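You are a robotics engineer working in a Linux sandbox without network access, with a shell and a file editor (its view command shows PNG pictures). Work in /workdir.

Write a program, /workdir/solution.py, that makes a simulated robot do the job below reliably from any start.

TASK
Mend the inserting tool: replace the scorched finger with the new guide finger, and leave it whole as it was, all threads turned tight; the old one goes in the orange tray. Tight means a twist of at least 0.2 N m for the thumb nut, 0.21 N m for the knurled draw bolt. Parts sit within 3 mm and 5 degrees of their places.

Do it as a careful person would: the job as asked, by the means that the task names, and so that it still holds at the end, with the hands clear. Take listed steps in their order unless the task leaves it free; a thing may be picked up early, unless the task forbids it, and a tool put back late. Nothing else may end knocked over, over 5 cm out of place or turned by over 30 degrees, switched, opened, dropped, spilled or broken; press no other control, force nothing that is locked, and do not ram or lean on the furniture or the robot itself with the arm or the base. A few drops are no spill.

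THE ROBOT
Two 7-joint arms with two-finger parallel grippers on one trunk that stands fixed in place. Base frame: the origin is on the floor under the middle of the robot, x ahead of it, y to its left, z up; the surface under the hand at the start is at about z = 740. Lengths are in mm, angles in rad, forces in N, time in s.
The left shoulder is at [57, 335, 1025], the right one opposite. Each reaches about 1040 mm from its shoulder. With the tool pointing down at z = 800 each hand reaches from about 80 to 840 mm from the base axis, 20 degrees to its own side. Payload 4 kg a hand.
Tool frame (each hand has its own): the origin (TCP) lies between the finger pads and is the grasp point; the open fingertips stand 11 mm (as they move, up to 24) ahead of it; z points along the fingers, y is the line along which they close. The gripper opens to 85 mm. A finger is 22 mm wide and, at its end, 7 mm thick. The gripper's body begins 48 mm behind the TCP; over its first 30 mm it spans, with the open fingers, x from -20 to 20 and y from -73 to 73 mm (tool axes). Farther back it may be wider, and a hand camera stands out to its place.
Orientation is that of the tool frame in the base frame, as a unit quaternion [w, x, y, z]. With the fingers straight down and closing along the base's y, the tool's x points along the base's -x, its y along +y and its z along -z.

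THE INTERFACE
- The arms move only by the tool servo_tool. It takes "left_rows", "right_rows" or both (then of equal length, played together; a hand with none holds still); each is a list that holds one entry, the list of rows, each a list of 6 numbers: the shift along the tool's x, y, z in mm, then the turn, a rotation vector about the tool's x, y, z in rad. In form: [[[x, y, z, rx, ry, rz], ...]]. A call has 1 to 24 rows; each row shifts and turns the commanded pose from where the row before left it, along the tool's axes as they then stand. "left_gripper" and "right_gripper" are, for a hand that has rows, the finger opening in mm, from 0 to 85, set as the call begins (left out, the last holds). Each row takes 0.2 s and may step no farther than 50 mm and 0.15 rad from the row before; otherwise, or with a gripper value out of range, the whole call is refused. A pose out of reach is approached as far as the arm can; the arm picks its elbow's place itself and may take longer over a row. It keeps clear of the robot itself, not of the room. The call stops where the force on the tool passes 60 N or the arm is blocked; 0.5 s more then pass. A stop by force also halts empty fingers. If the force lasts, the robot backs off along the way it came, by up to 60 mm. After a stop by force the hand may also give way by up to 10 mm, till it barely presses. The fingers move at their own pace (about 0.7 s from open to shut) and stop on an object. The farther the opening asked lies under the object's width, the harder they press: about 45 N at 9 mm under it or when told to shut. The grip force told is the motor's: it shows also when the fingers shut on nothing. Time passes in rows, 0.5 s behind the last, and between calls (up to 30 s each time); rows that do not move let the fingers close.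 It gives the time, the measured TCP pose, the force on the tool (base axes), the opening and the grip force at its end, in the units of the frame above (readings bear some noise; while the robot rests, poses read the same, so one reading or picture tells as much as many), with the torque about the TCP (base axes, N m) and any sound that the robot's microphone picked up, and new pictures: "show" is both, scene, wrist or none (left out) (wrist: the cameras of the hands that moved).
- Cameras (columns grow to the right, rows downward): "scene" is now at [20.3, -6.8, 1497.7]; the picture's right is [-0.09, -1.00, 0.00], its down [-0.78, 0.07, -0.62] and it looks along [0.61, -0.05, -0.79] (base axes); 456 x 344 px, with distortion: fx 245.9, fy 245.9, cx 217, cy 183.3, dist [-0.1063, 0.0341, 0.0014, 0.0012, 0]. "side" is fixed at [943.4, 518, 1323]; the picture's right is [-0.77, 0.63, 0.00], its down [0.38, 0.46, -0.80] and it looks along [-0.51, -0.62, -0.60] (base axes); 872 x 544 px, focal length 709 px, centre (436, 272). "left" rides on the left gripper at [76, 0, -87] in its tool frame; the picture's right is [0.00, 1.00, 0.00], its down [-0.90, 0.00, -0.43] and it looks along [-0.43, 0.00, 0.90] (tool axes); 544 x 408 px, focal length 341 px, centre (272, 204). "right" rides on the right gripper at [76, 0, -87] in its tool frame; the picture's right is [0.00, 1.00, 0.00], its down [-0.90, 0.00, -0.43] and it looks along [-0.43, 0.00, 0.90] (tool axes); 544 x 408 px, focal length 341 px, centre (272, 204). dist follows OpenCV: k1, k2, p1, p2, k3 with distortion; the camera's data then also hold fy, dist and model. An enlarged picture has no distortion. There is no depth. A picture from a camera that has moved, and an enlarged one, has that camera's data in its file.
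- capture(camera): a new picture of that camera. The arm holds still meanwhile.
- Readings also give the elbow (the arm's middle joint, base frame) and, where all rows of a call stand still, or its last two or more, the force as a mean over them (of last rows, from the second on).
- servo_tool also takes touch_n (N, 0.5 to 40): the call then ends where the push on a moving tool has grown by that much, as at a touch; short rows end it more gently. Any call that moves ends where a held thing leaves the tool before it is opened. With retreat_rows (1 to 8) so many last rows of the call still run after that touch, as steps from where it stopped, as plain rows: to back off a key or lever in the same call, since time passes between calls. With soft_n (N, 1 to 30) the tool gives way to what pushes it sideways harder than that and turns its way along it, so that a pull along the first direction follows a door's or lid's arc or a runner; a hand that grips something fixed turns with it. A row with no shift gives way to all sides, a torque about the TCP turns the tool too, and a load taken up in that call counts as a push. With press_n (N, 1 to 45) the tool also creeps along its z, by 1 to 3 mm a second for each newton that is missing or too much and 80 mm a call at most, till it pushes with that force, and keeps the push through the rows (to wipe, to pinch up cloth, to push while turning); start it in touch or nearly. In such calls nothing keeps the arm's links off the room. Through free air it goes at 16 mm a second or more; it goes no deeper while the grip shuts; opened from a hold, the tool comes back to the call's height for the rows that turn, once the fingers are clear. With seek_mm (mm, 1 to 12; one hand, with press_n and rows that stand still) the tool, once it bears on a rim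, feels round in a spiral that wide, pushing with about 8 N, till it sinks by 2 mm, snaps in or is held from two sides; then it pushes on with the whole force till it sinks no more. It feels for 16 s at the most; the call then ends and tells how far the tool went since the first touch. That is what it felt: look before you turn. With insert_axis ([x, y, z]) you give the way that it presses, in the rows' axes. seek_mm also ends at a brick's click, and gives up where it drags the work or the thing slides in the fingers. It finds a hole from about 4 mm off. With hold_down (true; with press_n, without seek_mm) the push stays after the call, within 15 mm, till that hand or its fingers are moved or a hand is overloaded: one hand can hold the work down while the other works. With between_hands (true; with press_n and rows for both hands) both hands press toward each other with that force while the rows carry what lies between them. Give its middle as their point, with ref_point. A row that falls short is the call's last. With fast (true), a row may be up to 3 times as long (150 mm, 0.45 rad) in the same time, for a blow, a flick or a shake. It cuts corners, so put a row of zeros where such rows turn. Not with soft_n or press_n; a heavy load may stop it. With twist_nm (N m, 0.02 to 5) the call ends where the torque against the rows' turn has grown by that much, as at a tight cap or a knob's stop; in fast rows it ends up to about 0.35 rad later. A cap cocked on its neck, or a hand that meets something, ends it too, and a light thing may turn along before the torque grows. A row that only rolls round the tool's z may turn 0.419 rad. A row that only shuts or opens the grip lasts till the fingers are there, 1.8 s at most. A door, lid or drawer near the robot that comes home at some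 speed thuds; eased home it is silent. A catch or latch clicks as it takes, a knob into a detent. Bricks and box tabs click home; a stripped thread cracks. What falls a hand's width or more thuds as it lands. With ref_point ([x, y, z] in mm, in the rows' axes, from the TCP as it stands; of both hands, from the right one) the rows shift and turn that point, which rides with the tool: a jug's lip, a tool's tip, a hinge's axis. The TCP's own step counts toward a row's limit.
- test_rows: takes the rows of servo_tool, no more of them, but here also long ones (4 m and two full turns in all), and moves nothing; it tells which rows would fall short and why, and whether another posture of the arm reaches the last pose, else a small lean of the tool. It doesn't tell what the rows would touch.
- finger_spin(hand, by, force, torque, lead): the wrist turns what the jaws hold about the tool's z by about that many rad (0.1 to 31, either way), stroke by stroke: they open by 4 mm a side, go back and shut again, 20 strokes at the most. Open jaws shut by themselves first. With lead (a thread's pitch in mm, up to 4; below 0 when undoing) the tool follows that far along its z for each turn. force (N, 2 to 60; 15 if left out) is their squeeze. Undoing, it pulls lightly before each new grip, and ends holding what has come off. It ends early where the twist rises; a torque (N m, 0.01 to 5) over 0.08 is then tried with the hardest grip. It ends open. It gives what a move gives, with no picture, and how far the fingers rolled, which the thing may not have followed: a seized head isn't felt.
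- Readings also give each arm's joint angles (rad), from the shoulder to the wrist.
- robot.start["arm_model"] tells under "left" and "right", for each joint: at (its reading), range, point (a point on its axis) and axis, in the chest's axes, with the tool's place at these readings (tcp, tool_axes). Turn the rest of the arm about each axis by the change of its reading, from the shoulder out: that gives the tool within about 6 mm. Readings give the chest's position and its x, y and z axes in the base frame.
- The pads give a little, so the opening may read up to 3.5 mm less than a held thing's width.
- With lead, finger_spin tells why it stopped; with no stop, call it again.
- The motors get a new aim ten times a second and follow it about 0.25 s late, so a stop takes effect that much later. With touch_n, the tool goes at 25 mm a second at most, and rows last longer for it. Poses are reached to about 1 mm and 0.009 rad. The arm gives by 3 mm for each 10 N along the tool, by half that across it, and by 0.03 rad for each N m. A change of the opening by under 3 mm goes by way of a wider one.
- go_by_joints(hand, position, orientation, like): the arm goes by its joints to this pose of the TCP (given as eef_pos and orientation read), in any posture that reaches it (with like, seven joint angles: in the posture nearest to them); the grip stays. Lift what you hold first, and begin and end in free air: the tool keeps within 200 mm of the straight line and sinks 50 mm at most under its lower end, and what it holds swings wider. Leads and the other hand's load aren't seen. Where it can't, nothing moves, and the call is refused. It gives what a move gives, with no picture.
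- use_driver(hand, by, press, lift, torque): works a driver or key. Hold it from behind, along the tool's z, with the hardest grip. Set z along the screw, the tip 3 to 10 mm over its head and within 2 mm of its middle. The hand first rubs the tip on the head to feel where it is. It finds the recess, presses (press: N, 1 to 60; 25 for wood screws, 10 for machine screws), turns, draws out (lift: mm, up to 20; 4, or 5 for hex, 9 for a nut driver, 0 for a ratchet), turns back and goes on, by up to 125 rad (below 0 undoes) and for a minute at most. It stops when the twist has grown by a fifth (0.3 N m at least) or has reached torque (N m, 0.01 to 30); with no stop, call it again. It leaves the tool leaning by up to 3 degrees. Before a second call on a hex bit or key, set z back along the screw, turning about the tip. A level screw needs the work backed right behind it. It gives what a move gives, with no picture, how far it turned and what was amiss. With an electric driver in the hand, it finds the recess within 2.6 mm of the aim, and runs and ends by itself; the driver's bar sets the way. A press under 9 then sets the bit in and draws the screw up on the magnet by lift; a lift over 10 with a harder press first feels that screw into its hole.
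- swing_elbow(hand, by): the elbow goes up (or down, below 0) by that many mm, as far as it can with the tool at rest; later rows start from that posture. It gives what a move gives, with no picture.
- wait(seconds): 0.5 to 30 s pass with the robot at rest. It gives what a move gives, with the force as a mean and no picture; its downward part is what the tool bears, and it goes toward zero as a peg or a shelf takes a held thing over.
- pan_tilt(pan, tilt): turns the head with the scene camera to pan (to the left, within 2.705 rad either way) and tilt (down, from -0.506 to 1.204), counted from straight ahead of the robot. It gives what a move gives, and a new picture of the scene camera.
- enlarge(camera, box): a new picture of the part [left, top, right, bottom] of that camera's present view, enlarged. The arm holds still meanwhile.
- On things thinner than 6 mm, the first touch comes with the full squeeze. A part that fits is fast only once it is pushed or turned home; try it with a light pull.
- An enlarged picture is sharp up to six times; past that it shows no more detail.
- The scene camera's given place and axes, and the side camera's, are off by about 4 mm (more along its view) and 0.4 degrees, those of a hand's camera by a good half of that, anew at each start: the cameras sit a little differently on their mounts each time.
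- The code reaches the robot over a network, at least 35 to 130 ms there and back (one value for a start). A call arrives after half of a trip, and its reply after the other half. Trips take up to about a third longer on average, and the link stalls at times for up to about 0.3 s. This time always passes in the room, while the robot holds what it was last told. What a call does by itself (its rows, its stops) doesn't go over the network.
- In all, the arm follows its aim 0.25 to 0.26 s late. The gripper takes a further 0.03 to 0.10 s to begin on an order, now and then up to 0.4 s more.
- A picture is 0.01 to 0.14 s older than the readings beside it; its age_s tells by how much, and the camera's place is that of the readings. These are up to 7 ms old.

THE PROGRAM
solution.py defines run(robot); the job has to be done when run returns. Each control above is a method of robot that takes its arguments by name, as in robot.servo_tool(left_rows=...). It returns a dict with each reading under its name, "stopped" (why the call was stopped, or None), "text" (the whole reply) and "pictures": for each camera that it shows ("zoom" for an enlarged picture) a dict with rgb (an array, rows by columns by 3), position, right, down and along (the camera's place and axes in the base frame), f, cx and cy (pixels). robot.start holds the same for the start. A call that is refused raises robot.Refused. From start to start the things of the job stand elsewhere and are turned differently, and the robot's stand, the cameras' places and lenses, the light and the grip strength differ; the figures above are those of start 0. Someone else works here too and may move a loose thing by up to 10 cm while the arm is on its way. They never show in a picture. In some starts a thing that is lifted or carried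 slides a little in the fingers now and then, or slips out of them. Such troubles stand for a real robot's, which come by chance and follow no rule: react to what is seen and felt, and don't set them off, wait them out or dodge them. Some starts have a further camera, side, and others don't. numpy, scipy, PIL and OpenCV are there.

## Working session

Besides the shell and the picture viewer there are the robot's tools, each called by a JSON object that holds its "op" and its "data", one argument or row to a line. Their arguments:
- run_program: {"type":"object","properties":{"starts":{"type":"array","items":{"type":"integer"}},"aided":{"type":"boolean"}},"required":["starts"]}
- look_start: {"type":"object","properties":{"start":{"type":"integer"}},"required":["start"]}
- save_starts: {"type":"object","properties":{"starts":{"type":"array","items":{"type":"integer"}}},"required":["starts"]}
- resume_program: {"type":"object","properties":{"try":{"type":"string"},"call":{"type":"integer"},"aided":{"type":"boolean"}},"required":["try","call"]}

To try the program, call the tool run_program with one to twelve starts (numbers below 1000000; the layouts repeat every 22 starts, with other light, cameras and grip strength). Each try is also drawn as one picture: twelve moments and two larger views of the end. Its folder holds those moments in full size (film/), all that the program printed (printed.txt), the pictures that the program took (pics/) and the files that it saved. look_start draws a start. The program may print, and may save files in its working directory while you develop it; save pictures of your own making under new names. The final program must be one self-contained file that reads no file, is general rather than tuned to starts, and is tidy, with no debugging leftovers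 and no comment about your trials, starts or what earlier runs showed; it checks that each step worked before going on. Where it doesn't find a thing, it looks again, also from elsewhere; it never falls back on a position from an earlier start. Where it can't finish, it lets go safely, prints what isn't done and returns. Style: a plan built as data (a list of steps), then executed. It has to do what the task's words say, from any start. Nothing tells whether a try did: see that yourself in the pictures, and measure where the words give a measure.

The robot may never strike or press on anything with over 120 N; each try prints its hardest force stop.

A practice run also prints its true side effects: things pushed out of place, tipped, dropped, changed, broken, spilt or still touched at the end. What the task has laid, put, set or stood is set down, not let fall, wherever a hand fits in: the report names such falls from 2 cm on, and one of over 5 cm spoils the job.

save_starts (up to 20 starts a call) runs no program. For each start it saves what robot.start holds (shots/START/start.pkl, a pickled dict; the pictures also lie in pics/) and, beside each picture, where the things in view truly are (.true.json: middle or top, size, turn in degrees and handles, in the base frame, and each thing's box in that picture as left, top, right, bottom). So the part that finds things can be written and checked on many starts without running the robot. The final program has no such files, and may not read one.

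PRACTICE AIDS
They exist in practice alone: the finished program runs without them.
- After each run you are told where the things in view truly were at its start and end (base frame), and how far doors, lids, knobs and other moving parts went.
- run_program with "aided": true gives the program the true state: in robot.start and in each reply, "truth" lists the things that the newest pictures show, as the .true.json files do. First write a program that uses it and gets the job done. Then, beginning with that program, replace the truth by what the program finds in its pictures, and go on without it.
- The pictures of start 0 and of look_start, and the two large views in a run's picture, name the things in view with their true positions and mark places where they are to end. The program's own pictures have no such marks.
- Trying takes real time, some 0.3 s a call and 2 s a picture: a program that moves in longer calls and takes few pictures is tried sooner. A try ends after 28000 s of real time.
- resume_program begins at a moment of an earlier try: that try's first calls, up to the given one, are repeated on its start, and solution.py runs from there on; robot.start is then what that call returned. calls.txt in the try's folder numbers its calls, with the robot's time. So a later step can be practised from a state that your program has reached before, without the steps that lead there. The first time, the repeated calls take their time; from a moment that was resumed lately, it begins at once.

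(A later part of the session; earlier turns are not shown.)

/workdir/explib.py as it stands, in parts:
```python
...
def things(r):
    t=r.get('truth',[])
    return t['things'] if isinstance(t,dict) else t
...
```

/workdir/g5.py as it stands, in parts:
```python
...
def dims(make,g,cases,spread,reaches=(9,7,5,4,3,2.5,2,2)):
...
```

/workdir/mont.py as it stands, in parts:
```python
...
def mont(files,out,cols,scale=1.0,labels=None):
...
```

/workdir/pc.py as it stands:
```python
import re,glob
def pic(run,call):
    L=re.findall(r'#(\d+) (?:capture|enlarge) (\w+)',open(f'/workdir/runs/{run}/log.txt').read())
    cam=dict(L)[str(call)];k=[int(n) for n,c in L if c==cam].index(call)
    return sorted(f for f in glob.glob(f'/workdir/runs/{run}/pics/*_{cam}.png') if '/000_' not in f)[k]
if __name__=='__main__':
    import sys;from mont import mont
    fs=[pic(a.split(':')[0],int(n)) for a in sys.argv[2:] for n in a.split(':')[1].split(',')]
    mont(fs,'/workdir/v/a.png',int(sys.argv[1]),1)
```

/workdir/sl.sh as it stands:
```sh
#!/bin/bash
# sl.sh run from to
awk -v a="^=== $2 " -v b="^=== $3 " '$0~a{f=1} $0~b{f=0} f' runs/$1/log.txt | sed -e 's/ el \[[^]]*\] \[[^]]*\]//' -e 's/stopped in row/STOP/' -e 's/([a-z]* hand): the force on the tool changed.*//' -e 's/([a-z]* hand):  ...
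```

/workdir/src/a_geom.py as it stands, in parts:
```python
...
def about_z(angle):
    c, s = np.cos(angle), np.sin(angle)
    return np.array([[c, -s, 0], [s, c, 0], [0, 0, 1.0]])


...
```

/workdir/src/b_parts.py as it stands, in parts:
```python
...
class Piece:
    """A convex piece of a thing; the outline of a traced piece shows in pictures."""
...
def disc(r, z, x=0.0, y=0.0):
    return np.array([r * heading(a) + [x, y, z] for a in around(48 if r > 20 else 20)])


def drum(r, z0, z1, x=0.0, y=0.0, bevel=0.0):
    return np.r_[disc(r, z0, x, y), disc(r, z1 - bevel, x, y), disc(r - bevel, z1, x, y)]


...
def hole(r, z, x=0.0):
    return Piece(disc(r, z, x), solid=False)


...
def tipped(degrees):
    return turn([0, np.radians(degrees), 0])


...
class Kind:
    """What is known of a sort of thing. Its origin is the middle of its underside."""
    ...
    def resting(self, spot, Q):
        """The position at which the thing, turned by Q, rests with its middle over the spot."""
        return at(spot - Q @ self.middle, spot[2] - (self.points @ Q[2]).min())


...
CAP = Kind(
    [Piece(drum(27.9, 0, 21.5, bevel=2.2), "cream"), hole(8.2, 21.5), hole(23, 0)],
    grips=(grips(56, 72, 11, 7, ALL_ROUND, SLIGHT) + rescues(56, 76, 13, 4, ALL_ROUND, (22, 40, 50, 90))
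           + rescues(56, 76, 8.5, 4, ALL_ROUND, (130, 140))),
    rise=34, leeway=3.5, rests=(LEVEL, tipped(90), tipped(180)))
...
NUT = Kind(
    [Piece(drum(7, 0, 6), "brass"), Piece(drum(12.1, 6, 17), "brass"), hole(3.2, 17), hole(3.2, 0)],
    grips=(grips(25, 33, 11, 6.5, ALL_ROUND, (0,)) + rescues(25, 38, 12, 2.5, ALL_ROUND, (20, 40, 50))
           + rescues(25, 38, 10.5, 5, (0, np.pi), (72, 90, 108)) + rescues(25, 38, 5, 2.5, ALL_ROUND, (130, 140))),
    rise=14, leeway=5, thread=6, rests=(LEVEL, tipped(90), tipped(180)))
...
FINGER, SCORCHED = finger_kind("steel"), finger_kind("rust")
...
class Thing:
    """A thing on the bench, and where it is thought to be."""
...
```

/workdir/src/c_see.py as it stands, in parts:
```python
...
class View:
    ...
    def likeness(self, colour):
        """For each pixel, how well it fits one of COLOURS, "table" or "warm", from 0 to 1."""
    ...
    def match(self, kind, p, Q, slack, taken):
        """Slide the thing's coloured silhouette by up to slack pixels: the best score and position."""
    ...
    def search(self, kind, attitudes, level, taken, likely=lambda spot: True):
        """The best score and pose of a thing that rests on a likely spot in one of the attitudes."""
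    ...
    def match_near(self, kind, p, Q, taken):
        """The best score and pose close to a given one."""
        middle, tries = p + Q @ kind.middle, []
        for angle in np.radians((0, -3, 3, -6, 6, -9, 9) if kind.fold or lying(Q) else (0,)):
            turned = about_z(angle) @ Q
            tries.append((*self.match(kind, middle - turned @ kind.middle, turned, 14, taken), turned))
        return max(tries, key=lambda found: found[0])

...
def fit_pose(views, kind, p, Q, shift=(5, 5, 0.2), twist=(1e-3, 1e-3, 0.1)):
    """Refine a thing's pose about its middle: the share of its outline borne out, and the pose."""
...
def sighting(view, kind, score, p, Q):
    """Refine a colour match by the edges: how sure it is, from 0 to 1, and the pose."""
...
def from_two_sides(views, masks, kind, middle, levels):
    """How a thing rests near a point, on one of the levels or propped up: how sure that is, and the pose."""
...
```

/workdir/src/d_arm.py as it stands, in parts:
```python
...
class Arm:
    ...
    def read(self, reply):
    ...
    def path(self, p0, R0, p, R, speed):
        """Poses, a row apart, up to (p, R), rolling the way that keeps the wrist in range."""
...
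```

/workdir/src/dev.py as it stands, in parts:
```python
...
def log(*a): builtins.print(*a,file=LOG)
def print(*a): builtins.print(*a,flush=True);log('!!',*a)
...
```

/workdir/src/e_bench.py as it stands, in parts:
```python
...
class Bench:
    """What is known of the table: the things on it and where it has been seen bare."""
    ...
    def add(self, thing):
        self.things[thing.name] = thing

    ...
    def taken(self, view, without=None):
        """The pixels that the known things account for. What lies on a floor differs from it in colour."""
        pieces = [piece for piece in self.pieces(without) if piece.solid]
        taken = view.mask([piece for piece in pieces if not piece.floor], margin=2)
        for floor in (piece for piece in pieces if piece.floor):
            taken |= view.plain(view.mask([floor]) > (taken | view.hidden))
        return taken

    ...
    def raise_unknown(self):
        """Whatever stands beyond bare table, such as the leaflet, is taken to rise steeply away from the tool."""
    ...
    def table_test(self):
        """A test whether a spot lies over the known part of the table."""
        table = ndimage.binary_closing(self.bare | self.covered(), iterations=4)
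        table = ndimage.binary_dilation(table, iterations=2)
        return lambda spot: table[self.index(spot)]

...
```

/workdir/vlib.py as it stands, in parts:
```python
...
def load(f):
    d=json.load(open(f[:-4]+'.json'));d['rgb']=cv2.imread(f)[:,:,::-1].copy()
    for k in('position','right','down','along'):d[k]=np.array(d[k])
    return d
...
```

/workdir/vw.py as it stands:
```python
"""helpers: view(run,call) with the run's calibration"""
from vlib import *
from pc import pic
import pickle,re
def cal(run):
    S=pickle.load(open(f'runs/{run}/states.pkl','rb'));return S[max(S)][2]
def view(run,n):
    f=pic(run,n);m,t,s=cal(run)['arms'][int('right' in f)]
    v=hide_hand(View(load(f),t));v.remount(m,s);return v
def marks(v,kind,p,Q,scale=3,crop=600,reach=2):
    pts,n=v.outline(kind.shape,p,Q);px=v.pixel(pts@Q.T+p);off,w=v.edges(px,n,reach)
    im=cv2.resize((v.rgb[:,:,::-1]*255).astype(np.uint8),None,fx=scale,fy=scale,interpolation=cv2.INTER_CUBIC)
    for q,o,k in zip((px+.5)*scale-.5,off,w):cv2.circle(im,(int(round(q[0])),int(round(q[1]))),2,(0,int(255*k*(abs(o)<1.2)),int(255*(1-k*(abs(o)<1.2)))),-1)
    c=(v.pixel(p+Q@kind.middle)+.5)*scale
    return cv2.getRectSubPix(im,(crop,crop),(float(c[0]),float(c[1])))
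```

View /workdir/v/a.png

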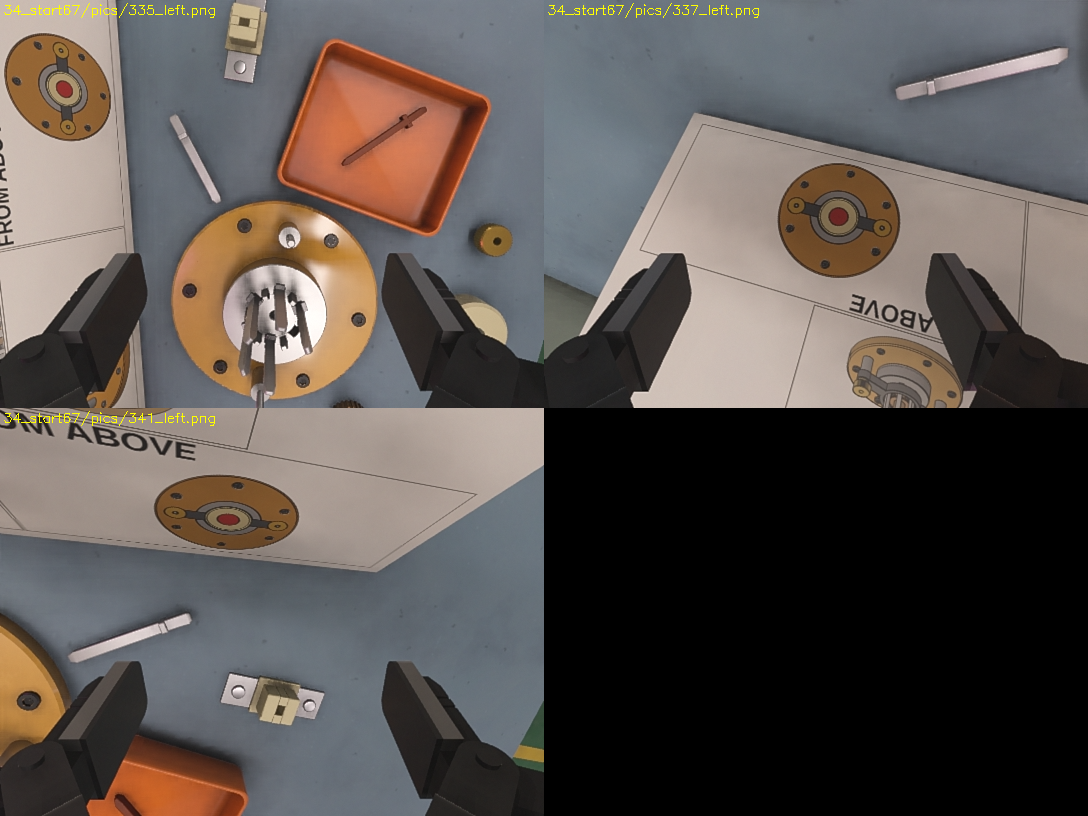

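```bash
cd /workdir && cat > sv.py <<'EOF'
"""search cases from logs: (run, step, call of wide view, name, true centre)"""
from vw import *
for _f in('d_arm','e_bench'):exec(open(f'/workdir/src/{_f}.py').read())
def bench_of(run,step):
    d=pickle.load(open(f'runs/{run}/states.pkl','rb'))[step][2];c,bare,things=d['bench'];b=Bench(c);b.bare=np.unpackbits(bare)[:121*121].reshape(121,121)>0
    for n,k,p,Q,seat,place in things:b.add(Thing(n,globals()[k],p,Q,seat,place))
    b.raise_unknown();return b
def cases(runs):
    out=[]
    for run in runs:
        L=open(f'runs/{run}/log.txt').read().split('\n');step=None;last=None;cur=None
        for i,l in enumerate(L):
            if l.startswith('=== '):step=int(l.split()[1])
            m=re.match(r'  #(\d+) capture (left|right)',l)
            if m:last=int(m[1])
            m=re.match(r'> recover (.*?) lost',l) or re.match(r'!! the (.*?) is not as it was left',l) or re.match(r'!! the fingers did not find the (.*?);',l)
            if m:cur=m[1]
            if l.startswith('> sighting') and cur:
                t=next((re.search(r'at \[(.*?)\] yaw (\S+) .* tilt (\d+)',x) for x in L[i:] if x.startswith('> located '+cur) and 'TRUE' in x),None)
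                out.append((run,step,last,cur,t and np.array(eval(t[1])),t and (float(t[2]),int(t[3]))))
            if l.startswith('> located') and cur and cur in l:cur=None
    return out
if __name__=='__main__':
    for c in cases(sorted(os.path.basename(r) for r in glob.glob('runs/03[34]_*'))):print(c)
EOF
python3 sv.py
```

```text
('033_start52', 10, 234, 'clamp ring', array([642.,  81., 758.]), (-77.0, 12))
('033_start52', 10, 236, 'clamp ring', array([642.,  81., 758.]), (-77.0, 12))
('033_start52', 10, 248, 'clamp ring', array([642.,  81., 758.]), (-77.0, 12))
('033_start52', 10, 263, 'clamp ring', array([669.,  90., 753.]), (-42.0, 14))
('033_start52', 21, 517, 'draw bolt', array([465., 194., 749.]), (-142.0, 83))
('033_start52', 21, 523, 'draw bolt', array([465., 194., 749.]), (-142.0, 83))
('033_start52', 21, 529, 'draw bolt', array([465., 194., 749.]), (-142.0, 83))
('033_start52', 21, 535, 'draw bolt', array([465., 194., 749.]), (-142.0, 83))
('033_start52', 21, 541, 'draw bolt', array([465., 194., 749.]), (-142.0, 83))
('033_start52', 21, 547, 'draw bolt', array([465., 194., 749.]), (-142.0, 83))
('033_start52', 21, 553, 'draw bolt', array([465., 194., 749.]), (-142.0, 83))
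('033_start52', 21, 559, 'draw bolt', array([465., 194., 749.]), (-142.0, 83))
('033_start52', 21, 582, 'draw bolt', array([524., 155., 749.]), (-56.0, 83))
('033_start59', 14, 276, 'clamp ring', array([484., 542., 746.]), (-38.0, 0))
('033_start61', 17, 371, 'first nut', array([ 527., -170.,  748.]), (-176.0, 0))
('034_start66', 3, 74, 'draw bolt', None, None)
('034_start66', 3, 76, 'draw bolt', None, None)
('034_start66', 3, 78, 'draw bolt', None, None)
('034_start66', 3, 80, 'draw bolt', None, None)
('034_start66', 3, 82, 'draw bolt', None, None)
('034_start66', 3, 88, 'draw bolt', None, None)
('034_start66', 3, 90, 'draw bolt', None, None)
('034_start66', 3, 92, 'draw bolt', None, None)
('034_start66', 3, 99, 'draw bolt', None, None)
('034_start67', 4, 86, 'guide cap', array([466.,  51., 761.]), (-91.0, 24))
('034_start67', 9, 233, 'second nut', array([569., 241., 748.]), (-173.0, 180))
('034_start67', 13, 290, 'new finger', array([638., -54., 744.]), (-54.0, 93))
('034_start68', 5, 99, 'stripper', array([314., 675., 753.]), (-106.0, 99))
('034_start68', 7, 159, 'first nut', None, None)
('034_start68', 7, 165, 'first nut', None, None)
('034_start68', 7, 171, 'first nut', None, None)
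('034_start68', 7, 177, 'first nut', None, None)
('034_start68', 7, 183, 'first nut', None, None)
('034_start68', 7, 189, 'first nut', None, None)
('034_start68', 7, 196, 'first nut', None, None)
('034_start68', 7, 202, 'first nut', None, None)
('034_start68', 7, 208, 'first nut', None, None)
('034_start68', 7, 210, 'first nut', None, None)
('034_start69', 4, 87, 'guide cap', array([305., 892., 751.]), (-9.0, 180))
('034_start69', 4, 89, 'guide cap', array([305., 892., 751.]), (-9.0, 180))
('034_start69', 5, 109, 'stripper', array([429., 754., 776.]), (-98.0, 0))
('034_start69', 12, 269, 'scorched finger', array([440., 550., 744.]), (160.0, 93))
('034_start69', 12, 283, 'scorched finger', array([440., 550., 744.]), (160.0, 93))
('034_start69', 12, 299, 'scorched finger', array([440., 550., 744.]), (160.0, 93))
('034_start69', 12, 313, 'scorched finger', array([440., 550., 744.]), (160.0, 93))
('034_start69', 12, 329, 'scorched finger', array([440., 550., 744.]), (160.0, 93))
('034_start69', 12, 345, 'scorched finger', array([440., 550., 744.]), (160.0, 93))
('034_start69', 12, 359, 'scorched finger', array([440., 550., 744.]), (160.0, 93))
('034_start69', 12, 373, 'scorched finger', array([440., 550., 744.]), (160.0, 93))
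('034_start70', 3, 71, 'draw bolt', None, None)
('034_start70', 3, 73, 'draw bolt', None, None)
('034_start70', 3, 75, 'draw bolt', None, None)
('034_start70', 3, 82, 'draw bolt', None, None)
('034_start70', 3, 84, 'draw bolt', None, None)
('034_start70', 3, 86, 'draw bolt', None, None)
('034_start70', 3, 88, 'draw bolt', None, None)
('034_start70', 3, 90, 'draw bolt', None, None)
('034_start70', 3, 92, 'draw bolt', None, None)
('034_start71', 7, 153, 'first nut', array([649., -21., 748.]), (-2.0, 0))
('034_start71', 12, 249, 'scorched finger', array([552., -72., 743.]), (72.0, 90))
('034_start71', 12, 268, 'scorched finger', array([552., -72., 743.]), (72.0, 90))
('034_start71', 13, 305, 'new finger', array([645., -73., 744.]), (43.0, 93))
('034_start71', 13, 323, 'new finger', array([650., -73., 744.]), (37.0, 93))
('034_start71', 13, 342, 'new finger', array([555., -43., 743.]), (4.0, 90))
('034_start71', 13, 361, 'new finger', array([551., -65., 743.]), (-128.0, 90))
('034_start71', 20, 648, 'guide cap', array([858., 257., 751.]), (-108.0, 180))
('034_start71', 20, 654, 'guide cap', array([858., 257., 751.]), (-108.0, 180))
('034_start71', 20, 792, 'guide cap', array([727., 279., 751.]), (-82.0, 180))
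```

```bash
cd /workdir && grep -E "^(>|!!|===)" runs/033_start52/log.txt | awk '/=== 21/{f=1} f' | cut -c1-190 | head -24; ./sl.sh 034_start69 12 13 200 | sed -n 18,62p
```

```text
=== 21 bring ['draw bolt', 'tool'] call 513 t=1050.0
> choose draw bolt table->tool left exact True gripyaw 15 tilt 55 off [-14.2  -3.8 100.3] to [605.9  -0.2 772.6] yaw -120 tilt 0 posture [143.8   1.4   0.1] [116.3   1.2   2. ] 0.0s
> sighting 0.33 [437.6 233.3 741.2] tilt 83 (match 0.67)
!! the draw bolt is not as it was left; looking for it
> sighting 0.37 [437.1 232.6 741.2] tilt 83 (match 0.66)
> study draw bolt [464.4 193.  747.5] tilt 83
> from_two_sides 0.28 [439.4 234.2 735.2] tilt 83 
> sighting 0.35 [443.4 237.4 741.2] tilt 82 (match 0.62)
> study draw bolt [467.3 195.6 747.5] tilt 82
> from_two_sides 0.31 [439.3 234.3 741.2] tilt 83 
> sighting 0.36 [437.3 233.1 741.2] tilt 82 (match 0.63)
> study draw bolt [464.6 193.5 747.5] tilt 82
> from_two_sides 0.32 [439.3 234.1 741.1] tilt 83 
> sighting 0.31 [438.2 234.  741.2] tilt 82 (match 0.61)
> study draw bolt [464.5 193.7 747.5] tilt 82
> from_two_sides 0.33 [439.4 234.3 741.2] tilt 83 
> sighting 0.35 [437.  232.7 741.2] tilt 83 (match 0.58)
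> study draw bolt [464.2 193.1 747.5] tilt 83
> from_two_sides 0.31 [439.4 234.4 741.2] tilt 83 
> sighting 0.31 [440.6 235.  741.2] tilt 82 (match 0.62)
> study draw bolt [466.8 194.7 747.5] tilt 82
> from_two_sides 0.34 [439.4 234.2 741.2] tilt 83 
> sighting 0.37 [442.1 237.3 741.2] tilt 83 (match 0.51)
> study draw bolt [466.3 195.7 747.5] tilt 83
> recover scorched finger lost TRUE-belief [  14.6  -20.8 -145.5] at [440.0, 550.0, 744.0] yaw 160.0 (belief 132) tilt 93 (belief 3)
  #266 [540.7] l rows=1 gripp=17.0: [419.4 575.6 926.6] lean [ 5.4 -3. ] y-49 F [ 0.1 -0.1 -0.2] T 0.01 op 16.8 0 j7 1.8
  #267 [541.9] l rows=3: [419.1 574.  960.7] lean [ 5.5 -2.9] y-49 F [ 0.   0.  -0.2] T -0.02 op 16.8 0 j7 1.7
  #268 [543.5] l rows=4 gripp=85.0: [404.  606.8 911. ] lean [  9.2 -16.2] y-60 F [-0.7 -0.5 -1.1] T -0.02 op 85.3 0 j7 2.2
  #269 capture left None
> sighting 0.51 [474.7 537.9 745.4] tilt 93 (match 0.63)
> study scorched finger [438.4 551.3 743.1] tilt 93
  #270 [545.4] l rows=4 gripp=85.0: [429.5 565.4 868.8] lean [0.1 0.1] y-60 F [-0.6  1.   0.1] T 0.02 op 85.3 0 j7 1.8
  #271 capture left None
  #272 [550.2] l rows=20 gripp=85.0: [434.4 536.1 868.6] lean [0.  0.2] y80 F [-0.1 -0.9 -0.2] T 0.01 op 85.3 0 j7 -0.3
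  #273 capture left None
> from_two_sides 0.55 [404.7 564.2 746.9] tilt 92 
> located scorched finger table [404.7 564.2 746.9] TRUE-belief [-0.9 -0.5 -1.4] at [440.0, 550.0, 744.0] yaw 160.0 (belief 69) tilt 93 (belief 92) 5s
> choose scorched finger table->tray left exact False gripyaw -90 tilt 90 off [-0.  22.5 48. ] to [413.2 358.9 744. ] yaw -45 tilt 70 posture [254.9   0.8   0.5] [323.4   0.8   2.3] 0.1s
  #274 [553.1] l rows=9 gripp=85.0: [425.9 545.  871.9] lean [-0.2  0.2] y20 F [ 0.6  0.2 -0.6] T 0.01 op 85.3 0 j7 0.6
  #275 capture left None
> sighting 0.34 [405.1 563.2 746.9] tilt 92 (match 0.77)
> located scorched finger table [405.1 563.2 746.9] TRUE-belief [-1.4  0.4 -1.4] at [440.0, 550.0, 744.0] yaw 160.0 (belief 70) tilt 93 (belief 92) 2s
> choose scorched finger table->tray left exact False gripyaw -90 tilt 90 off [-0.  22.5 48. ] to [413.2 358.9 744. ] yaw -45 tilt 70 posture [254.9   0.8   0.5] [323.4   0.8   2.3] 0.1s
  #276 capture side None
> take scorched finger table TRUE-belief [-1.4  0.4 -1.4] at [440.0, 550.0, 744.0] yaw 160.0 (belief 70) tilt 93 (belief 92)
  #277 [555.7] l rows=8 gripp=20.0: [452.1 547.5 802.2] lean [-3.9 -4. ] y-21 F [-0.1 -0.5  0.2] T 0.01 op 19.9 0 j7 1.2
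  #278 [557.6] l rows=7 touch=5: [452.9 547.8 779.4] lean [-3.8 -3.8] y-21 F [-0.2 -0.7  0.4] T -0.02 op 19.9 0 j7 1.3 STOP 7 
  #279 [558.4] l rows=1 gripp=20.0: [452.9 547.8 779.5] lean [-3.9 -4. ] y-21 F [0.  0.  0.5] T 0.0 op 19.9 0 j7 1.3
  #280 [559.6] l rows=3: [451.4 547.3 813.9] lean [-3.9 -4. ] y-21 F [-0.1 -0.4  0.4] T 0.02 op 19.9 0 j7 1.2
!! the fingers did not find the scorched finger; trying again
  #281 [560.5] l rows=1: [451.5 547.6 829. ] lean [-3.9 -4. ] y-21 F [-0.6  0.3  0.4] T 0.0 op 19.9 0 j7 1.2
  #282 [562.6] l rows=7 gripp=85.0: [420.3 587.4 913.5] lean [  9.1 -16.3] y-60 F [ 0.3  0.3 -0.4] T 0.03 op 85.0 0 j7 2.1
  #283 capture left None
> sighting 0.36 [403.9 563.2 742.2] tilt 90 (match 0.77)
> study scorched finger [440.2 549.6 742.2] tilt 90
  #284 [564.7] l rows=4 gripp=85.0: [432.9 564.2 867.9] lean [-0.1 -0.2] y-60 F [0.2 0.5 0. ] T -0.02 op 85.0 0 j7 1.8
  #285 capture left None
  #286 [569.5] l rows=20 gripp=85.0: [437.5 535.9 867. ] lean [ 0.1 -0.1] y80 F [-1.   1.  -0.1] T 0.03 op 85.0 0 j7 -0.3
  #287 capture left None
> from_two_sides 0.54 [404.2 563.5 744.5] tilt 90 
> located scorched finger table [404.2 563.5 744.5] TRUE-belief [-0.7 -0.3 -0.5] at [440.0, 550.0, 744.0] yaw 160.0 (belief 70) tilt 93 (belief 90) 6s
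> choose scorched finger table->tray left exact False gripyaw -90 tilt 90 off [-0.  22.5 48. ] to [413.2 358.9 744. ] yaw -45 tilt 70 posture [286.2   0.7   0.3] [323.4   0.8   2.3] 0.1s
  #288 [572.6] l rows=9 gripp=85.0: [426.7 544.9 869.7] lean [-0.1 -0.2] y20 F [-0.4 -0.4  0.5] T 0.0 op 85.0 0 j7 0.6
  #289 capture left None
> sighting 0.49 [404.6 563.9 744.5] tilt 90 (match 0.74)
> located scorched finger table [404.6 563.9 744.5] TRUE-belief [-1.  -0.7 -0.5] at [440.0, 550.0, 744.0] yaw 160.0 (belief 70) tilt 93 (belief 90) 2s
> choose scorched finger table->tray left exact False gripyaw -90 tilt 90 off [-0.  22.5 48. ] to [413.2 358.9 744. ] yaw -45 tilt 70 posture [285.8   0.7   0.3] [323.4   0.8   2.3] 0.1s
  #290 capture side None
> take scorched finger table TRUE-belief [-1.  -0.7 -0.5] at [440.0, 550.0, 744.0] yaw 160.0 (belief 70) tilt 93 (belief 90)
```

```bash
cd /workdir && cat > t4.py <<'EOF'
from sv import *
run,step,call,name='034_start67',13,290,'new finger'
b=bench_of(run,step);th=b.things[name];th.place='lost';v=view(run,call);taken=b.taken(v)
Q=about_z(np.radians(-54+90+180))@FINGER.rests[1]
for a in (0,np.pi,np.pi/2,-np.pi/2):
  for rest in FINGER.rests:
    Q=about_z(np.radians(-54)+a)@rest
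    s,p,Q2=v.match_near(FINGER,FINGER.resting(np.array([638,-54,739.]),Q),Q,taken);print(a,s,p,sighting(v,FINGER,s,p,Q2)[0],b.table_test()(p+Q@FINGER.middle))
run,step,call,name='034_start68',7,177,'first nut'
b2=bench_of(run,step);b2.things[name].place='lost';v2=view(run,call);t2=b2.taken(v2)
g=lambda x:cv2.cvtColor(np.uint8(x*255),cv2.COLOR_GRAY2BGR)
mont([g(v.likeness('steel')*(1-taken*.8)),g(v.likeness('table')),np.uint8(v2.rgb[...,::-1]*255),g(v2.likeness('brass')*(1-t2*.8))],'v/a.png',2)
EOF
python3 t4.py
```

```text
0 0.7890908122062683 [615.42 -23.93 742.5 ] 0.5971498038317706 True
0 0.6850339770317078 [613.85 -25.2  745.64] 0.4876312902849762 True
3.141592653589793 0.7552013993263245 [660.77 -85.36 742.5 ] 0.6230355742071665 True
3.141592653589793 0.6576781272888184 [660.94 -86.59 745.64] 0.5158108885716496 True
1.5707963267948966 0.09522892534732819 [613.63 -57.34 742.5 ] 0.0 True
1.5707963267948966 0.08321405202150345 [620.44 -67.62 745.64] 0.0 True
-1.5707963267948966 0.10067740827798843 [662.42 -50.59 742.5 ] 0.0 True
-1.5707963267948966 0.08088601380586624 [668.54 -43.27 745.64] 0.0 True
```

View /workdir/v/a.png

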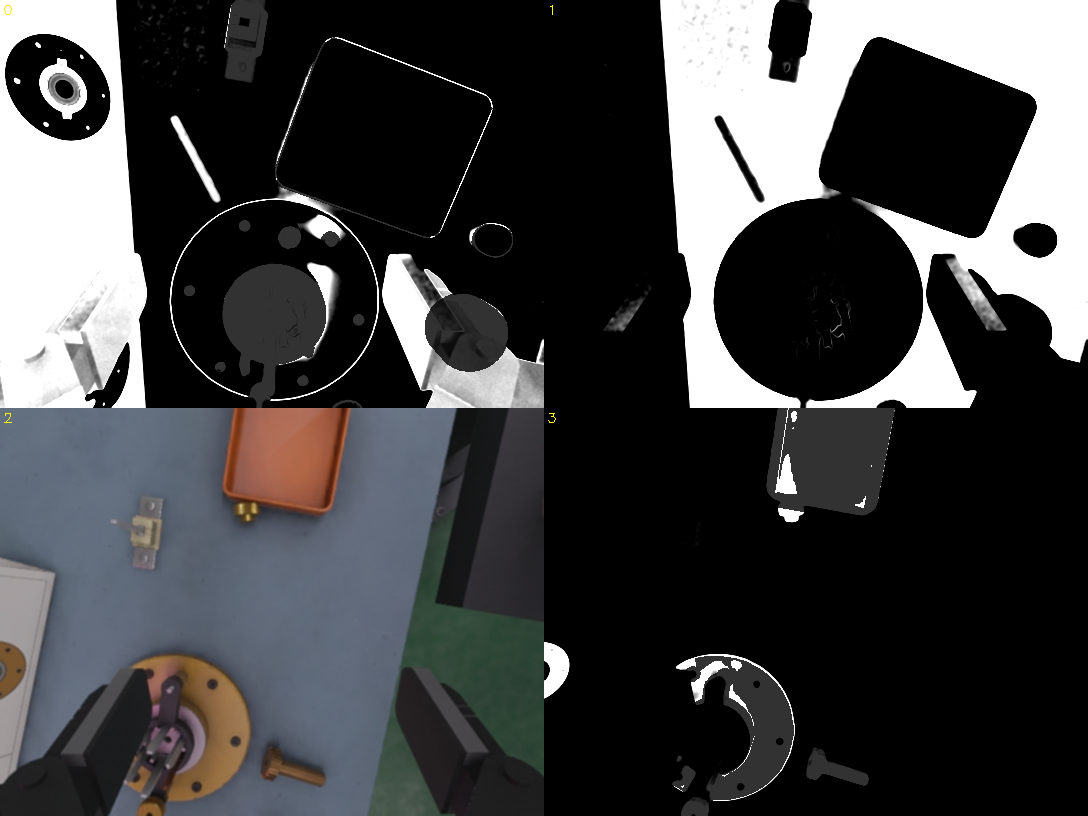

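```bash
cd /workdir && cat > t4.py <<'EOF'
from sv import *
run,step,name='034_start68',7,'first nut'
b=bench_of(run,step);b.things[name].place='lost';V=[view(run,c) for c in (179,181)];T=[b.taken(v) for v in V]
print(b.things['tray'].p)
s,p,Q=from_two_sides(V,T,NUT,np.array([422,377,752.4]),[740.3,753.9,744]);print(s,p,Q[:,2])
g=lambda x:cv2.cvtColor(np.uint8(x*255),cv2.COLOR_GRAY2BGR)
mont([np.uint8(v.rgb[...,::-1]*255) for v in V]+[marks(v,NUT,p,Q,4,400) for v in V],'v/a.png',2)
EOF
python3 t4.py; grep -n "first nut" runs/034_start68/log.txt | sed -n 1,8p | cut -c1-200; ls runs/034_start68
```

```text
[383.9  329.9  738.64]
0.12162109387227285 [412.14 378.3  752.41] [0.99 0.12 0.  ]
150:=== 6 unscrew ['first nut'] call 103 t=201.5
198:=== 7 bring ['first nut', 'table'] call 150 t=315.9
199:> choose first nut hand->table left exact True gripyaw 0 tilt 0 off [ 0.6  0.7 29. ] to [462.1 512.8 740.3] yaw -0 tilt 0 posture [252.    0.8  -2.3] [288.7   0.7  -1. ] 0.2s
202:!! TEST drop first nut at [455.3 568.1 828.7]
206:!! the first nut slipped out of the hand; trying again
208:> recover first nut lost TRUE-belief [ -1.6 149.3 -31.4] at [455.0, 712.0, 798.0] yaw -90.0 (belief 60) tilt 0 (belief 0)
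214:> study first nut [431.7 607.4 748.8] tilt 0
223:> study first nut [434.8 722.  752.4] tilt 90
calls.txt
film
film.png
loads.pkl
log.txt
pics
printed.txt
solution.py
states.pkl
```

View /workdir/v/a.png

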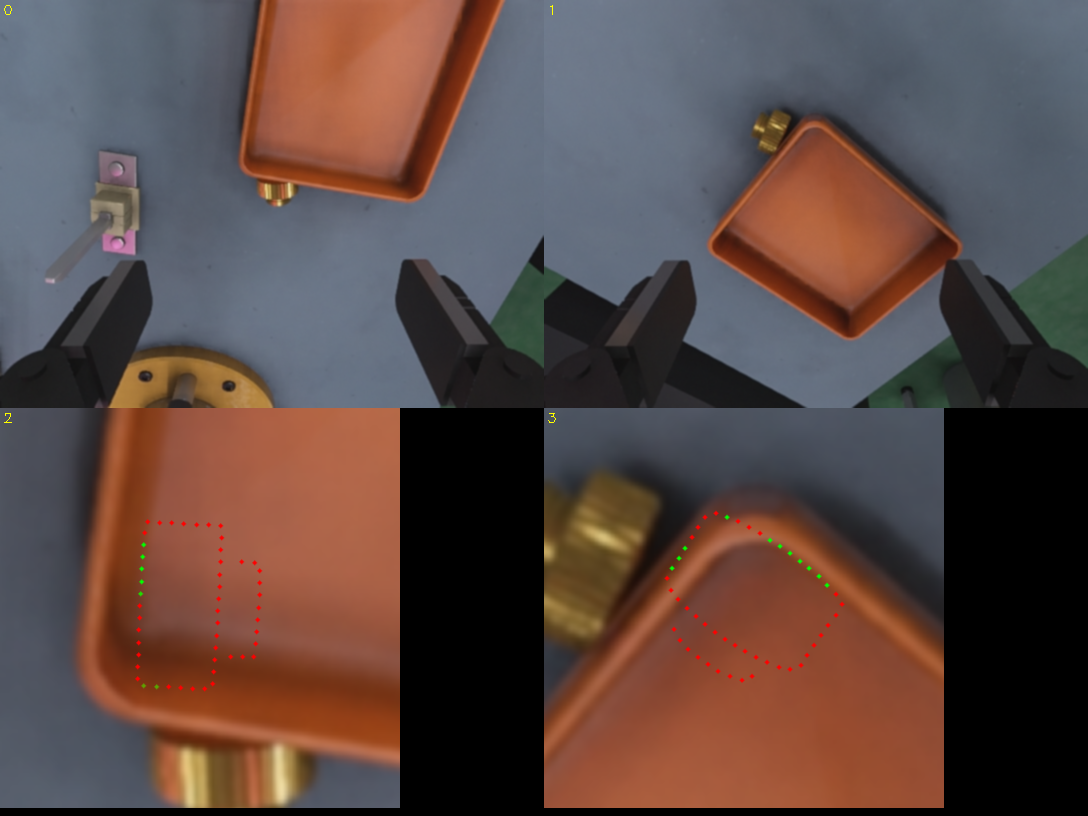

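```bash
cd /workdir && cat > t5.py <<'EOF'
from sv import *
import g5
V=[view('034_start69',c) for c in (91,93)]+[view('034_start71',c) for c in (794,797)]
P=[(305,892)]*2+[(727,279)]*2
Q=tipped(180)
def make(g):
    r,rr,z,rh=g
    return Kind([Piece(drum(r,0,21.5,bevel=2.2),'cream'),hole(rr,0),Piece(np.r_[disc(rh,z),[[0,0,0]]],solid=False)])
cs=[[v,np.array([*p,761.]),Q,(3,3,.3)] for v,p in zip(V,P)]
for c in cs:
    s,c[1]=c[0].match(CAP,c[1],Q,20,c[0].hidden*0)
for z in (4,7,10,13,16,19):
    print(z,[round(fit_pose(V[k:k+2],make([27.9,23.5,z,8.2]),cs[k][1],Q,(3,3,1))[0],2) for k in (0,2)])
g=g5.dims(make,[27.9,23.5,9,8.2],cs,1,(5,4,3,2.5,2,2));print(g)
mont([marks(c[0],make(g),c[1],c[2],4,400) for c in cs],'v/a.png',4)
EOF
python3 t5.py
```

```text
4 [0.65, 0.66]
7 [0.72, 0.73]
10 [0.67, 0.7]
13 [0.64, 0.65]
16 [0.63, 0.64]
19 [0.65, 0.65]
[27.86 23.49  8.07  8.3 ]
```

View /workdir/v/a.png

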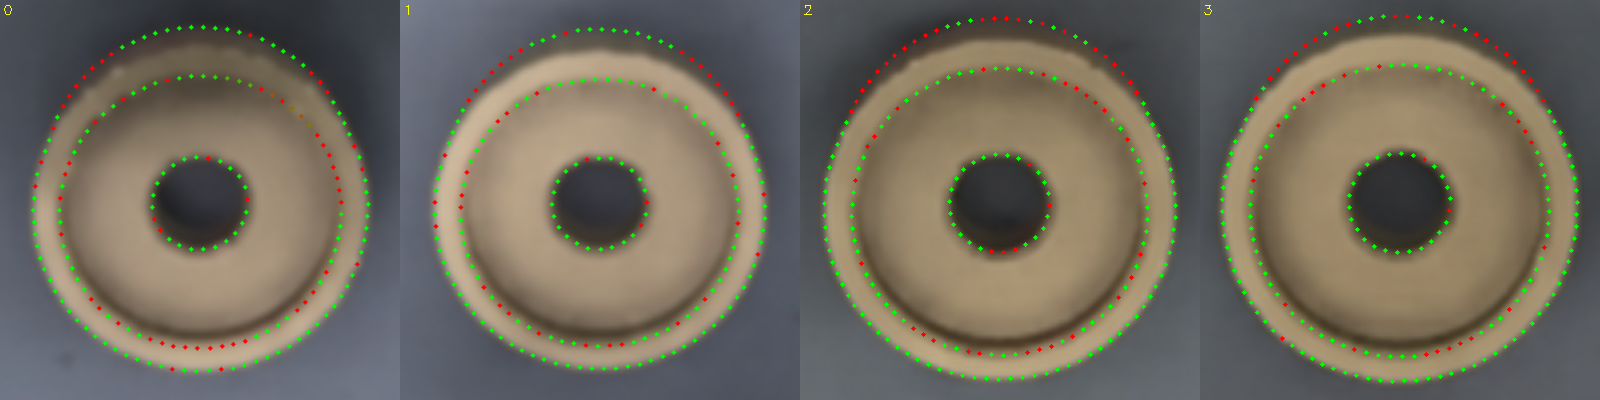

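```bash
cd /workdir && ./sl.sh 034_start71 12 14 185 | grep -v -E "capture|sighting|study|two_sides|gripp=85" | sed -n 16,100p | sed -e 's/ T [-0-9.]*//' -e 's/posture.*//' 
```

```text
!! the scorched finger slipped out of the hand; trying again
> recover scorched finger lost TRUE-belief [  77.8    8.7 -161.8] at [552.0, -72.0, 743.0] yaw 72.0 (belief 58) tilt 90 (belief 11)
  #246 [562.2] l rows=1 gripp=14.0: [477.5 -83.9 942.6] lean [1.7 0.6] y-32 F [ 0.2 -0.   0.1] op 14.1 0 j7 -0.0
  #247 [563.4] l rows=3: [476.4 -83.5 978.1] lean [1.7 0.6] y-32 F [-0.1 -0.5 -0.6] op 14.1 0 j7 -0.0
> located scorched finger table [516.2 -60.4 742.9] TRUE-belief [-1.   0.5  0.1] at [552.0, -72.0, 743.0] yaw 72.0 (belief 72) tilt 90 (belief 90) 6s
> choose scorched finger table->tray left exact False gripyaw -90 tilt 90 off [-0.  22.5 48. ] to [472.  -94.8 744.9] yaw -68 tilt 70 
> located scorched finger table [516.6 -60.4 742.9] TRUE-belief [-1.4  0.5  0.1] at [552.0, -72.0, 743.0] yaw 72.0 (belief 72) tilt 90 (belief 90) 1s
> choose scorched finger table->tray left exact False gripyaw -90 tilt 90 off [-0.  22.5 48. ] to [472.  -94.8 744.9] yaw -68 tilt 70 
> take scorched finger table TRUE-belief [-1.4  0.5  0.1] at [552.0, -72.0, 743.0] yaw 72.0 (belief 72) tilt 90 (belief 90)
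  #257 [577.9] l rows=3 gripp=20.0: [560.2 -75.7 800.7] lean [-0.3 -0.2] y-18 F [ 0.1 -0.2 -0.5] op 19.8 0 j7 -0.1
  #258 [578.9] l rows=2: [561.3 -75.9 800.9] lean [-0.3 -0.2] y-18 F [-0.8 -0.4  0.1] op 19.8 0 j7 -0.1
  #259 [579.9] l rows=2: [562.6 -74.7 801. ] lean [-0.3 -0.2] y-18 F [-0.6  0.   0.2] op 19.8 0 j7 -0.1
  #260 [582.1] l rows=8 touch=5: [563.3 -74.7 764.5] lean [-0.1  0.1] y-18 F [-0.6 -0.4  0.4] op 19.8 0 j7 -0.1
  #261 [583.2] l rows=2: [562.4 -75.6 764.8] lean [0.  0.1] y-18 F [ 0.9  0.3 -0.4] op 19.8 0 j7 -0.1
  #262 [584.4] l rows=1 gripp=0.0: [562.4 -75.5 764.6] lean [0.  0.1] y-18 F [-0.   0.1  0.1] op 4.8 39 j7 -0.1
  #263 [585.8] l rows=4 touch=8: [562.3 -75.8 781.3] lean [0.  0.1] y-18 F [-0.3  0.4 -0.1] op 0.2 33 j7 -0.1
!! the scorched finger slipped out of the hand; trying again
> recover scorched finger lost TRUE-belief [ -1.3   0.8 -16.6] at [552.0, -72.0, 743.0] yaw 72.0 (belief 72) tilt 90 (belief 90)
  #265 [586.9] l rows=1 gripp=20.0: [562.2 -75.8 781.1] lean [0.  0.1] y-18 F [-0.2 -0.2  0.2] op 20.1 0 j7 -0.1
  #266 [588.1] l rows=3: [562.8 -75.3 815.9] lean [0.1 0.1] y-18 F [-0.6  0.4  0.3] op 20.1 0 j7 -0.1
> located scorched finger table [516.5 -60.4 743.2] TRUE-belief [-1.3  0.6 -0.3] at [552.0, -72.0, 743.0] yaw 72.0 (belief 72) tilt 90 (belief 90) 6s
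> choose scorched finger table->tray left exact False gripyaw -90 tilt 90 off [-0.  22.5 48. ] to [472.  -94.8 744.9] yaw -68 tilt 70 
> located scorched finger table [515.  -60.3 743.2] TRUE-belief [ 0.2  0.3 -0.3] at [552.0, -72.0, 743.0] yaw 72.0 (belief 72) tilt 90 (belief 90) 1s
> choose scorched finger table->tray left exact False gripyaw -90 tilt 90 off [-0.  22.5 48. ] to [472.  -94.8 744.9] yaw -68 tilt 70 
> take scorched finger table TRUE-belief [ 0.2  0.3 -0.3] at [552.0, -72.0, 743.0] yaw 72.0 (belief 72) tilt 90 (belief 90)
  #276 [602.6] l rows=3 gripp=20.0: [560.7 -73.7 801.1] lean [-1.5 -5.2] y-18 F [ 0.5 -0.6  0.1] op 19.5 0 j7 -0.0
  #277 [603.6] l rows=2: [561.3 -72.8 800.5] lean [-1.5 -5.2] y-18 F [-0.1 -0.1  0.3] op 19.5 0 j7 -0.0
  #278 [605.6] l rows=7 touch=5: [561.8 -73.6 765.4] lean [-1.5 -5.1] y-18 F [0.6 2.2 1. ] op 20.1 1 j7 -0.0
  #279 [606.9] l rows=1 gripp=0.0: [561.7 -73.7 765.3] lean [-1.5 -5.1] y-18 F [0.2 0.1 0.4] op 5.1 40 j7 -0.0
  #280 [608.3] l rows=4 touch=8: [562.1 -73.4 780. ] lean [-1.4 -5.1] y-18 F [ 0.1 -0.1 -0.4] op 5.1 40 j7 -0.0
> taken scorched finger TRUE-belief [-0.2  0.4 -0. ] at [552.0, -72.0, 758.0] yaw 72.0 (belief 72) tilt 90 (belief 90)
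  #281 [611.0] l rows=10: [ 438.9 -112.1  945.4] lean [-0.2 -0.3] y-60 F [ 0.1 -0.2 -0.5] op 5.1 40 j7 0.4
> load scorched finger TRUE-belief [ 0.1 -0.3  0.7] at [434.0, -104.0, 924.0] yaw 30.0 (belief 30) tilt 90 (belief 90)
> located tray table [ 435.5 -109.3  736.9] TRUE-belief [-0.5 -0.7  3.1] at [435.0, -110.0, 755.0] yaw -135.0 (belief 45) tilt 0 (belief 0) 3s
> choose scorched finger hand->tray left exact False gripyaw -90 tilt 90 off [ 0.  22.  48.6] to [471.5 -94.3 743.9] yaw -68 tilt 70 
  #283 [614.7] l rows=14: [ 436.5 -108.4  816.5] lean [-18.2  -7.9] y-157 F [-0.5  0.5 -0.2] op 5.1 39 j7 2.1
> load scorched finger TRUE-belief [-0.  -0.2  0.6] at [438.0, -108.0, 793.0] yaw -67.0 (belief -67) tilt 70 (belief 70)
> lower TRUE-belief [-0.  -0.2  0.6] at [438.0, -108.0, 793.0] yaw -67.0 (belief -67) tilt 70 (belief 70)
  #285 [616.9] l rows=7 touch=3: [ 436.7 -108.2  787. ] lean [-18.2  -7.9] y-157 F [ 0.4  0.2 -0.2] op 5.1 39 j7 2.1
  #286 [618.5] l rows=11 touch=3: [ 437.  -108.8  783.3] lean [-18.2  -7.6] y-157 F [-0.6  0.3  0.3] op 4.9 39 j7 2.1 STOP 5 
> height 2.1
  #287 [619.5] l rows=1 gripp=20.0: [ 437.  -108.8  783.3] lean [-18.2  -7.6] y-157 F [-0.2  0.1  0.1] op 20.1 0 j7 2.1
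  #288 [620.7] l rows=3: [ 437.4 -108.2  817.7] lean [-18.1  -7.4] y-157 F [-0.1 -0.3 -0.6] op 20.1 0 j7 2.1
> released scorched finger TRUE-belief [ -0.5  -0.  -10.2] at [438.0, -108.0, 747.0] yaw -67.0 (belief -68) tilt 90 (belief 70)
=== 13 bring ['new finger', 'tool'] call 288 t=620.7
> choose new finger holder->tool left exact True gripyaw 180 tilt 8 off [ 9.  -0.  76.4] to [706.2  86.3 758. ] yaw 105 tilt 0 
> located holder table [ 605.5 -124.1  739.5]  2s
> choose new finger holder->tool left exact True gripyaw 180 tilt 8 off [ 9.  -0.  76.4] to [706.2  86.3 758. ] yaw 105 tilt 0 
> take new finger holder TRUE-belief [-0.5  0.1  0.8] at [605.0, -124.0, 783.0] yaw -135.0 (belief -134) tilt 0 (belief 0)
  #292 [629.0] l rows=24 gripp=17.0: [ 597.5 -128.3  865.4] lean [5.6 4.6] y23 F [ 0.3 -1.1  0.6] op 17.2 0 j7 -1.0
  #293 [630.4] l rows=4 gripp=17.0: [ 598.7 -130.5  855.8] lean [5.9 5.7] y46 F [ 0.1 -0.1 -0.8] op 17.2 0 j7 -1.5
  #294 [632.6] l rows=8 touch=5: [ 599.  -129.9  819. ] lean [5.8 5.7] y46 F [ 0.9  0.8 -0.8] op 17.2 0 j7 -1.4
  #295 [633.6] l rows=2: [ 598.7 -130.   819.7] lean [5.8 5.7] y46 F [ 0.1  0.8 -0.1] op 17.2 0 j7 -1.4
  #296 [634.9] l rows=1 gripp=0.0: [ 599.2 -130.   820.2] lean [5.5 5.8] y46 F [-0.6  0.8  1.2] op 7.1 41 j7 -1.4
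  #297 [638.3] l rows=14 touch=8: [ 599.4 -130.6  890.1] lean [5.5 5.7] y46 F [ 0.6 -0.1 -0.1] op 6.8 42 j7 -1.5
> taken new finger TRUE-belief [-0.4 -0.6  0.9] at [605.0, -125.0, 853.0] yaw -135.0 (belief -134) tilt 0 (belief 0)
> choose new finger hand->tool left exact True gripyaw 180 tilt 8 off [ 8.7 -0.  76.7] to [706.2  86.3 758. ] yaw 105 tilt 0 
  #298 [639.6] l rows=2: [ 611.2 -101.5  893.1] lean [5.1 3.9] y30 F [ 1.4  0.1 -0.2] op 6.8 41 j7 -1.1
!! TEST drop new finger at [617.5 -97.2 854.9]
  #299 [640.9] l rows=1 gripp=15.8: [618.5 -88.2 895.3] lean [4.9 3.2] y23 F [ 0.9  0.  -0.9] op 15.9 0 j7 -1.0
  #300 [641.9] l rows=1 gripp=0.0: [618.5 -88.2 895.3] lean [4.9 3.2] y23 F [-0.2  0.1 -0. ] op 0.1 33 j7 -1.0
!! the new finger slipped out of the hand; trying again
> recover new finger lost TRUE-belief [  20.2   11.8 -113. ] at [645.0, -73.0, 744.0] yaw 43.0 (belief -157) tilt 93 (belief 2)
  #302 [643.2] l rows=1 gripp=17.0: [618.5 -88.2 895.3] lean [4.9 3.2] y23 F [ 0.  -0.2  0. ] op 16.9 0 j7 -1.0
  #303 [644.6] l rows=3: [619.6 -87.3 931.1] lean [4.9 3.2] y23 F [-0.9 -1.   1.2] op 16.9 0 j7 -1.0
> located new finger table [672.  -48.9 745.4] TRUE-belief [ 1.1  2.1 -5.7] at [645.0, -73.0, 744.0] yaw 43.0 (belief -46) tilt 93 (belief 84) 6s
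> choose new finger table->holder left exact False gripyaw 90 tilt 55 off [ 0.  24.1 64.9] to [ 605.5 -124.1  743.5] yaw 46 tilt 0 
> located new finger table [671.9 -49.5 745.4] TRUE-belief [ 1.5  2.5 -5.7] at [645.0, -73.0, 744.0] yaw 43.0 (belief -47) tilt 93 (belief 84) 1s
> choose new finger table->holder left exact False gripyaw 90 tilt 55 off [ 0.  24.1 64.9] to [ 605.5 -124.1  743.5] yaw 46 tilt 0 
> take new finger table TRUE-belief [ 1.5  2.5 -5.7] at [645.0, -73.0, 744.0] yaw 43.0 (belief -47) tilt 93 (belief 84)
  #313 [662.5] l rows=24 gripp=20.0: [623.4 -90.5 811.5] lean [23.7 14.8] y46 F [0.3 0.3 0.9] op 20.1 0 j7 -1.4
  #314 [663.6] l rows=2: [625.  -88.9 811.5] lean [23.7 14.8] y46 F [-0.6  0.1 -0.3] op 20.1 0 j7 -1.4
  #315 [665.8] l rows=8 touch=5: [625.4 -89.8 776.7] lean [23.7 14.8] y46 F [ 0.4  0.3 -0.1] op 20.1 0 j7 -1.4
  #316 [666.8] l rows=2: [624.3 -87.9 776.1] lean [23.7 14.8] y46 F [1.1 0.8 0.1] op 20.1 0 j7 -1.4
  #317 [667.8] l rows=2: [624.7 -89.  776.5] lean [23.7 14.8] y46 F [-0.1  0.2  0.1] op 20.1 0 j7 -1.4
  #318 [668.8] l rows=1 gripp=0.0: [624.7 -88.9 776.3] lean [23.7 14.8] y46 F [-0.2 -0.3  0.1] op 0.0 34 j7 -1.4
  #319 [669.8] l rows=1 gripp=20.0: [624.7 -89.  776.4] lean [23.7 14.8] y46 F [ 0.1 -0.1 -0. ] op 20.0 0 j7 -1.4
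  #320 [671.0] l rows=3: [625.1 -88.  813.1] lean [23.7 14.8] y46 F [-0.1 -0.5 -0.3] op 20.0 0 j7 -1.4
!! the fingers did not find the new finger; trying again
  #321 [672.0] l rows=1: [624.4 -87.5 841.5] lean [23.6 14.6] y46 F [ 0.7  0.7 -1.3] op 20.0 0 j7 -1.4
> located new finger table [620.7 -94.9 745.7] TRUE-belief [-1.7 -1.3  0.3] at [650.0, -73.0, 744.0] yaw 37.0 (belief 127) tilt 93 (belief 93) 7s
> choose new finger table->table left exact False gripyaw 90 tilt 90 off [ 0.  22.5 48. ] to [567.2 -73.6 746.1] yaw 157 tilt 93 
> located new finger table [621.  -94.8 745.7] TRUE-belief [-2.  -1.3  0.3] at [650.0, -73.0, 744.0] yaw 37.0 (belief 127) tilt 93 (belief 93) 2s
> choose new finger table->table left exact False gripyaw 90 tilt 90 off [ 0.  22.5 48. ] to [567.2 -73.6 746.1] yaw 157 tilt 93 
> take new finger table TRUE-belief [-2.  -1.3  0.3] at [650.0, -73.0, 744.0] yaw 37.0 (belief 127) tilt 93 (belief 93)
```

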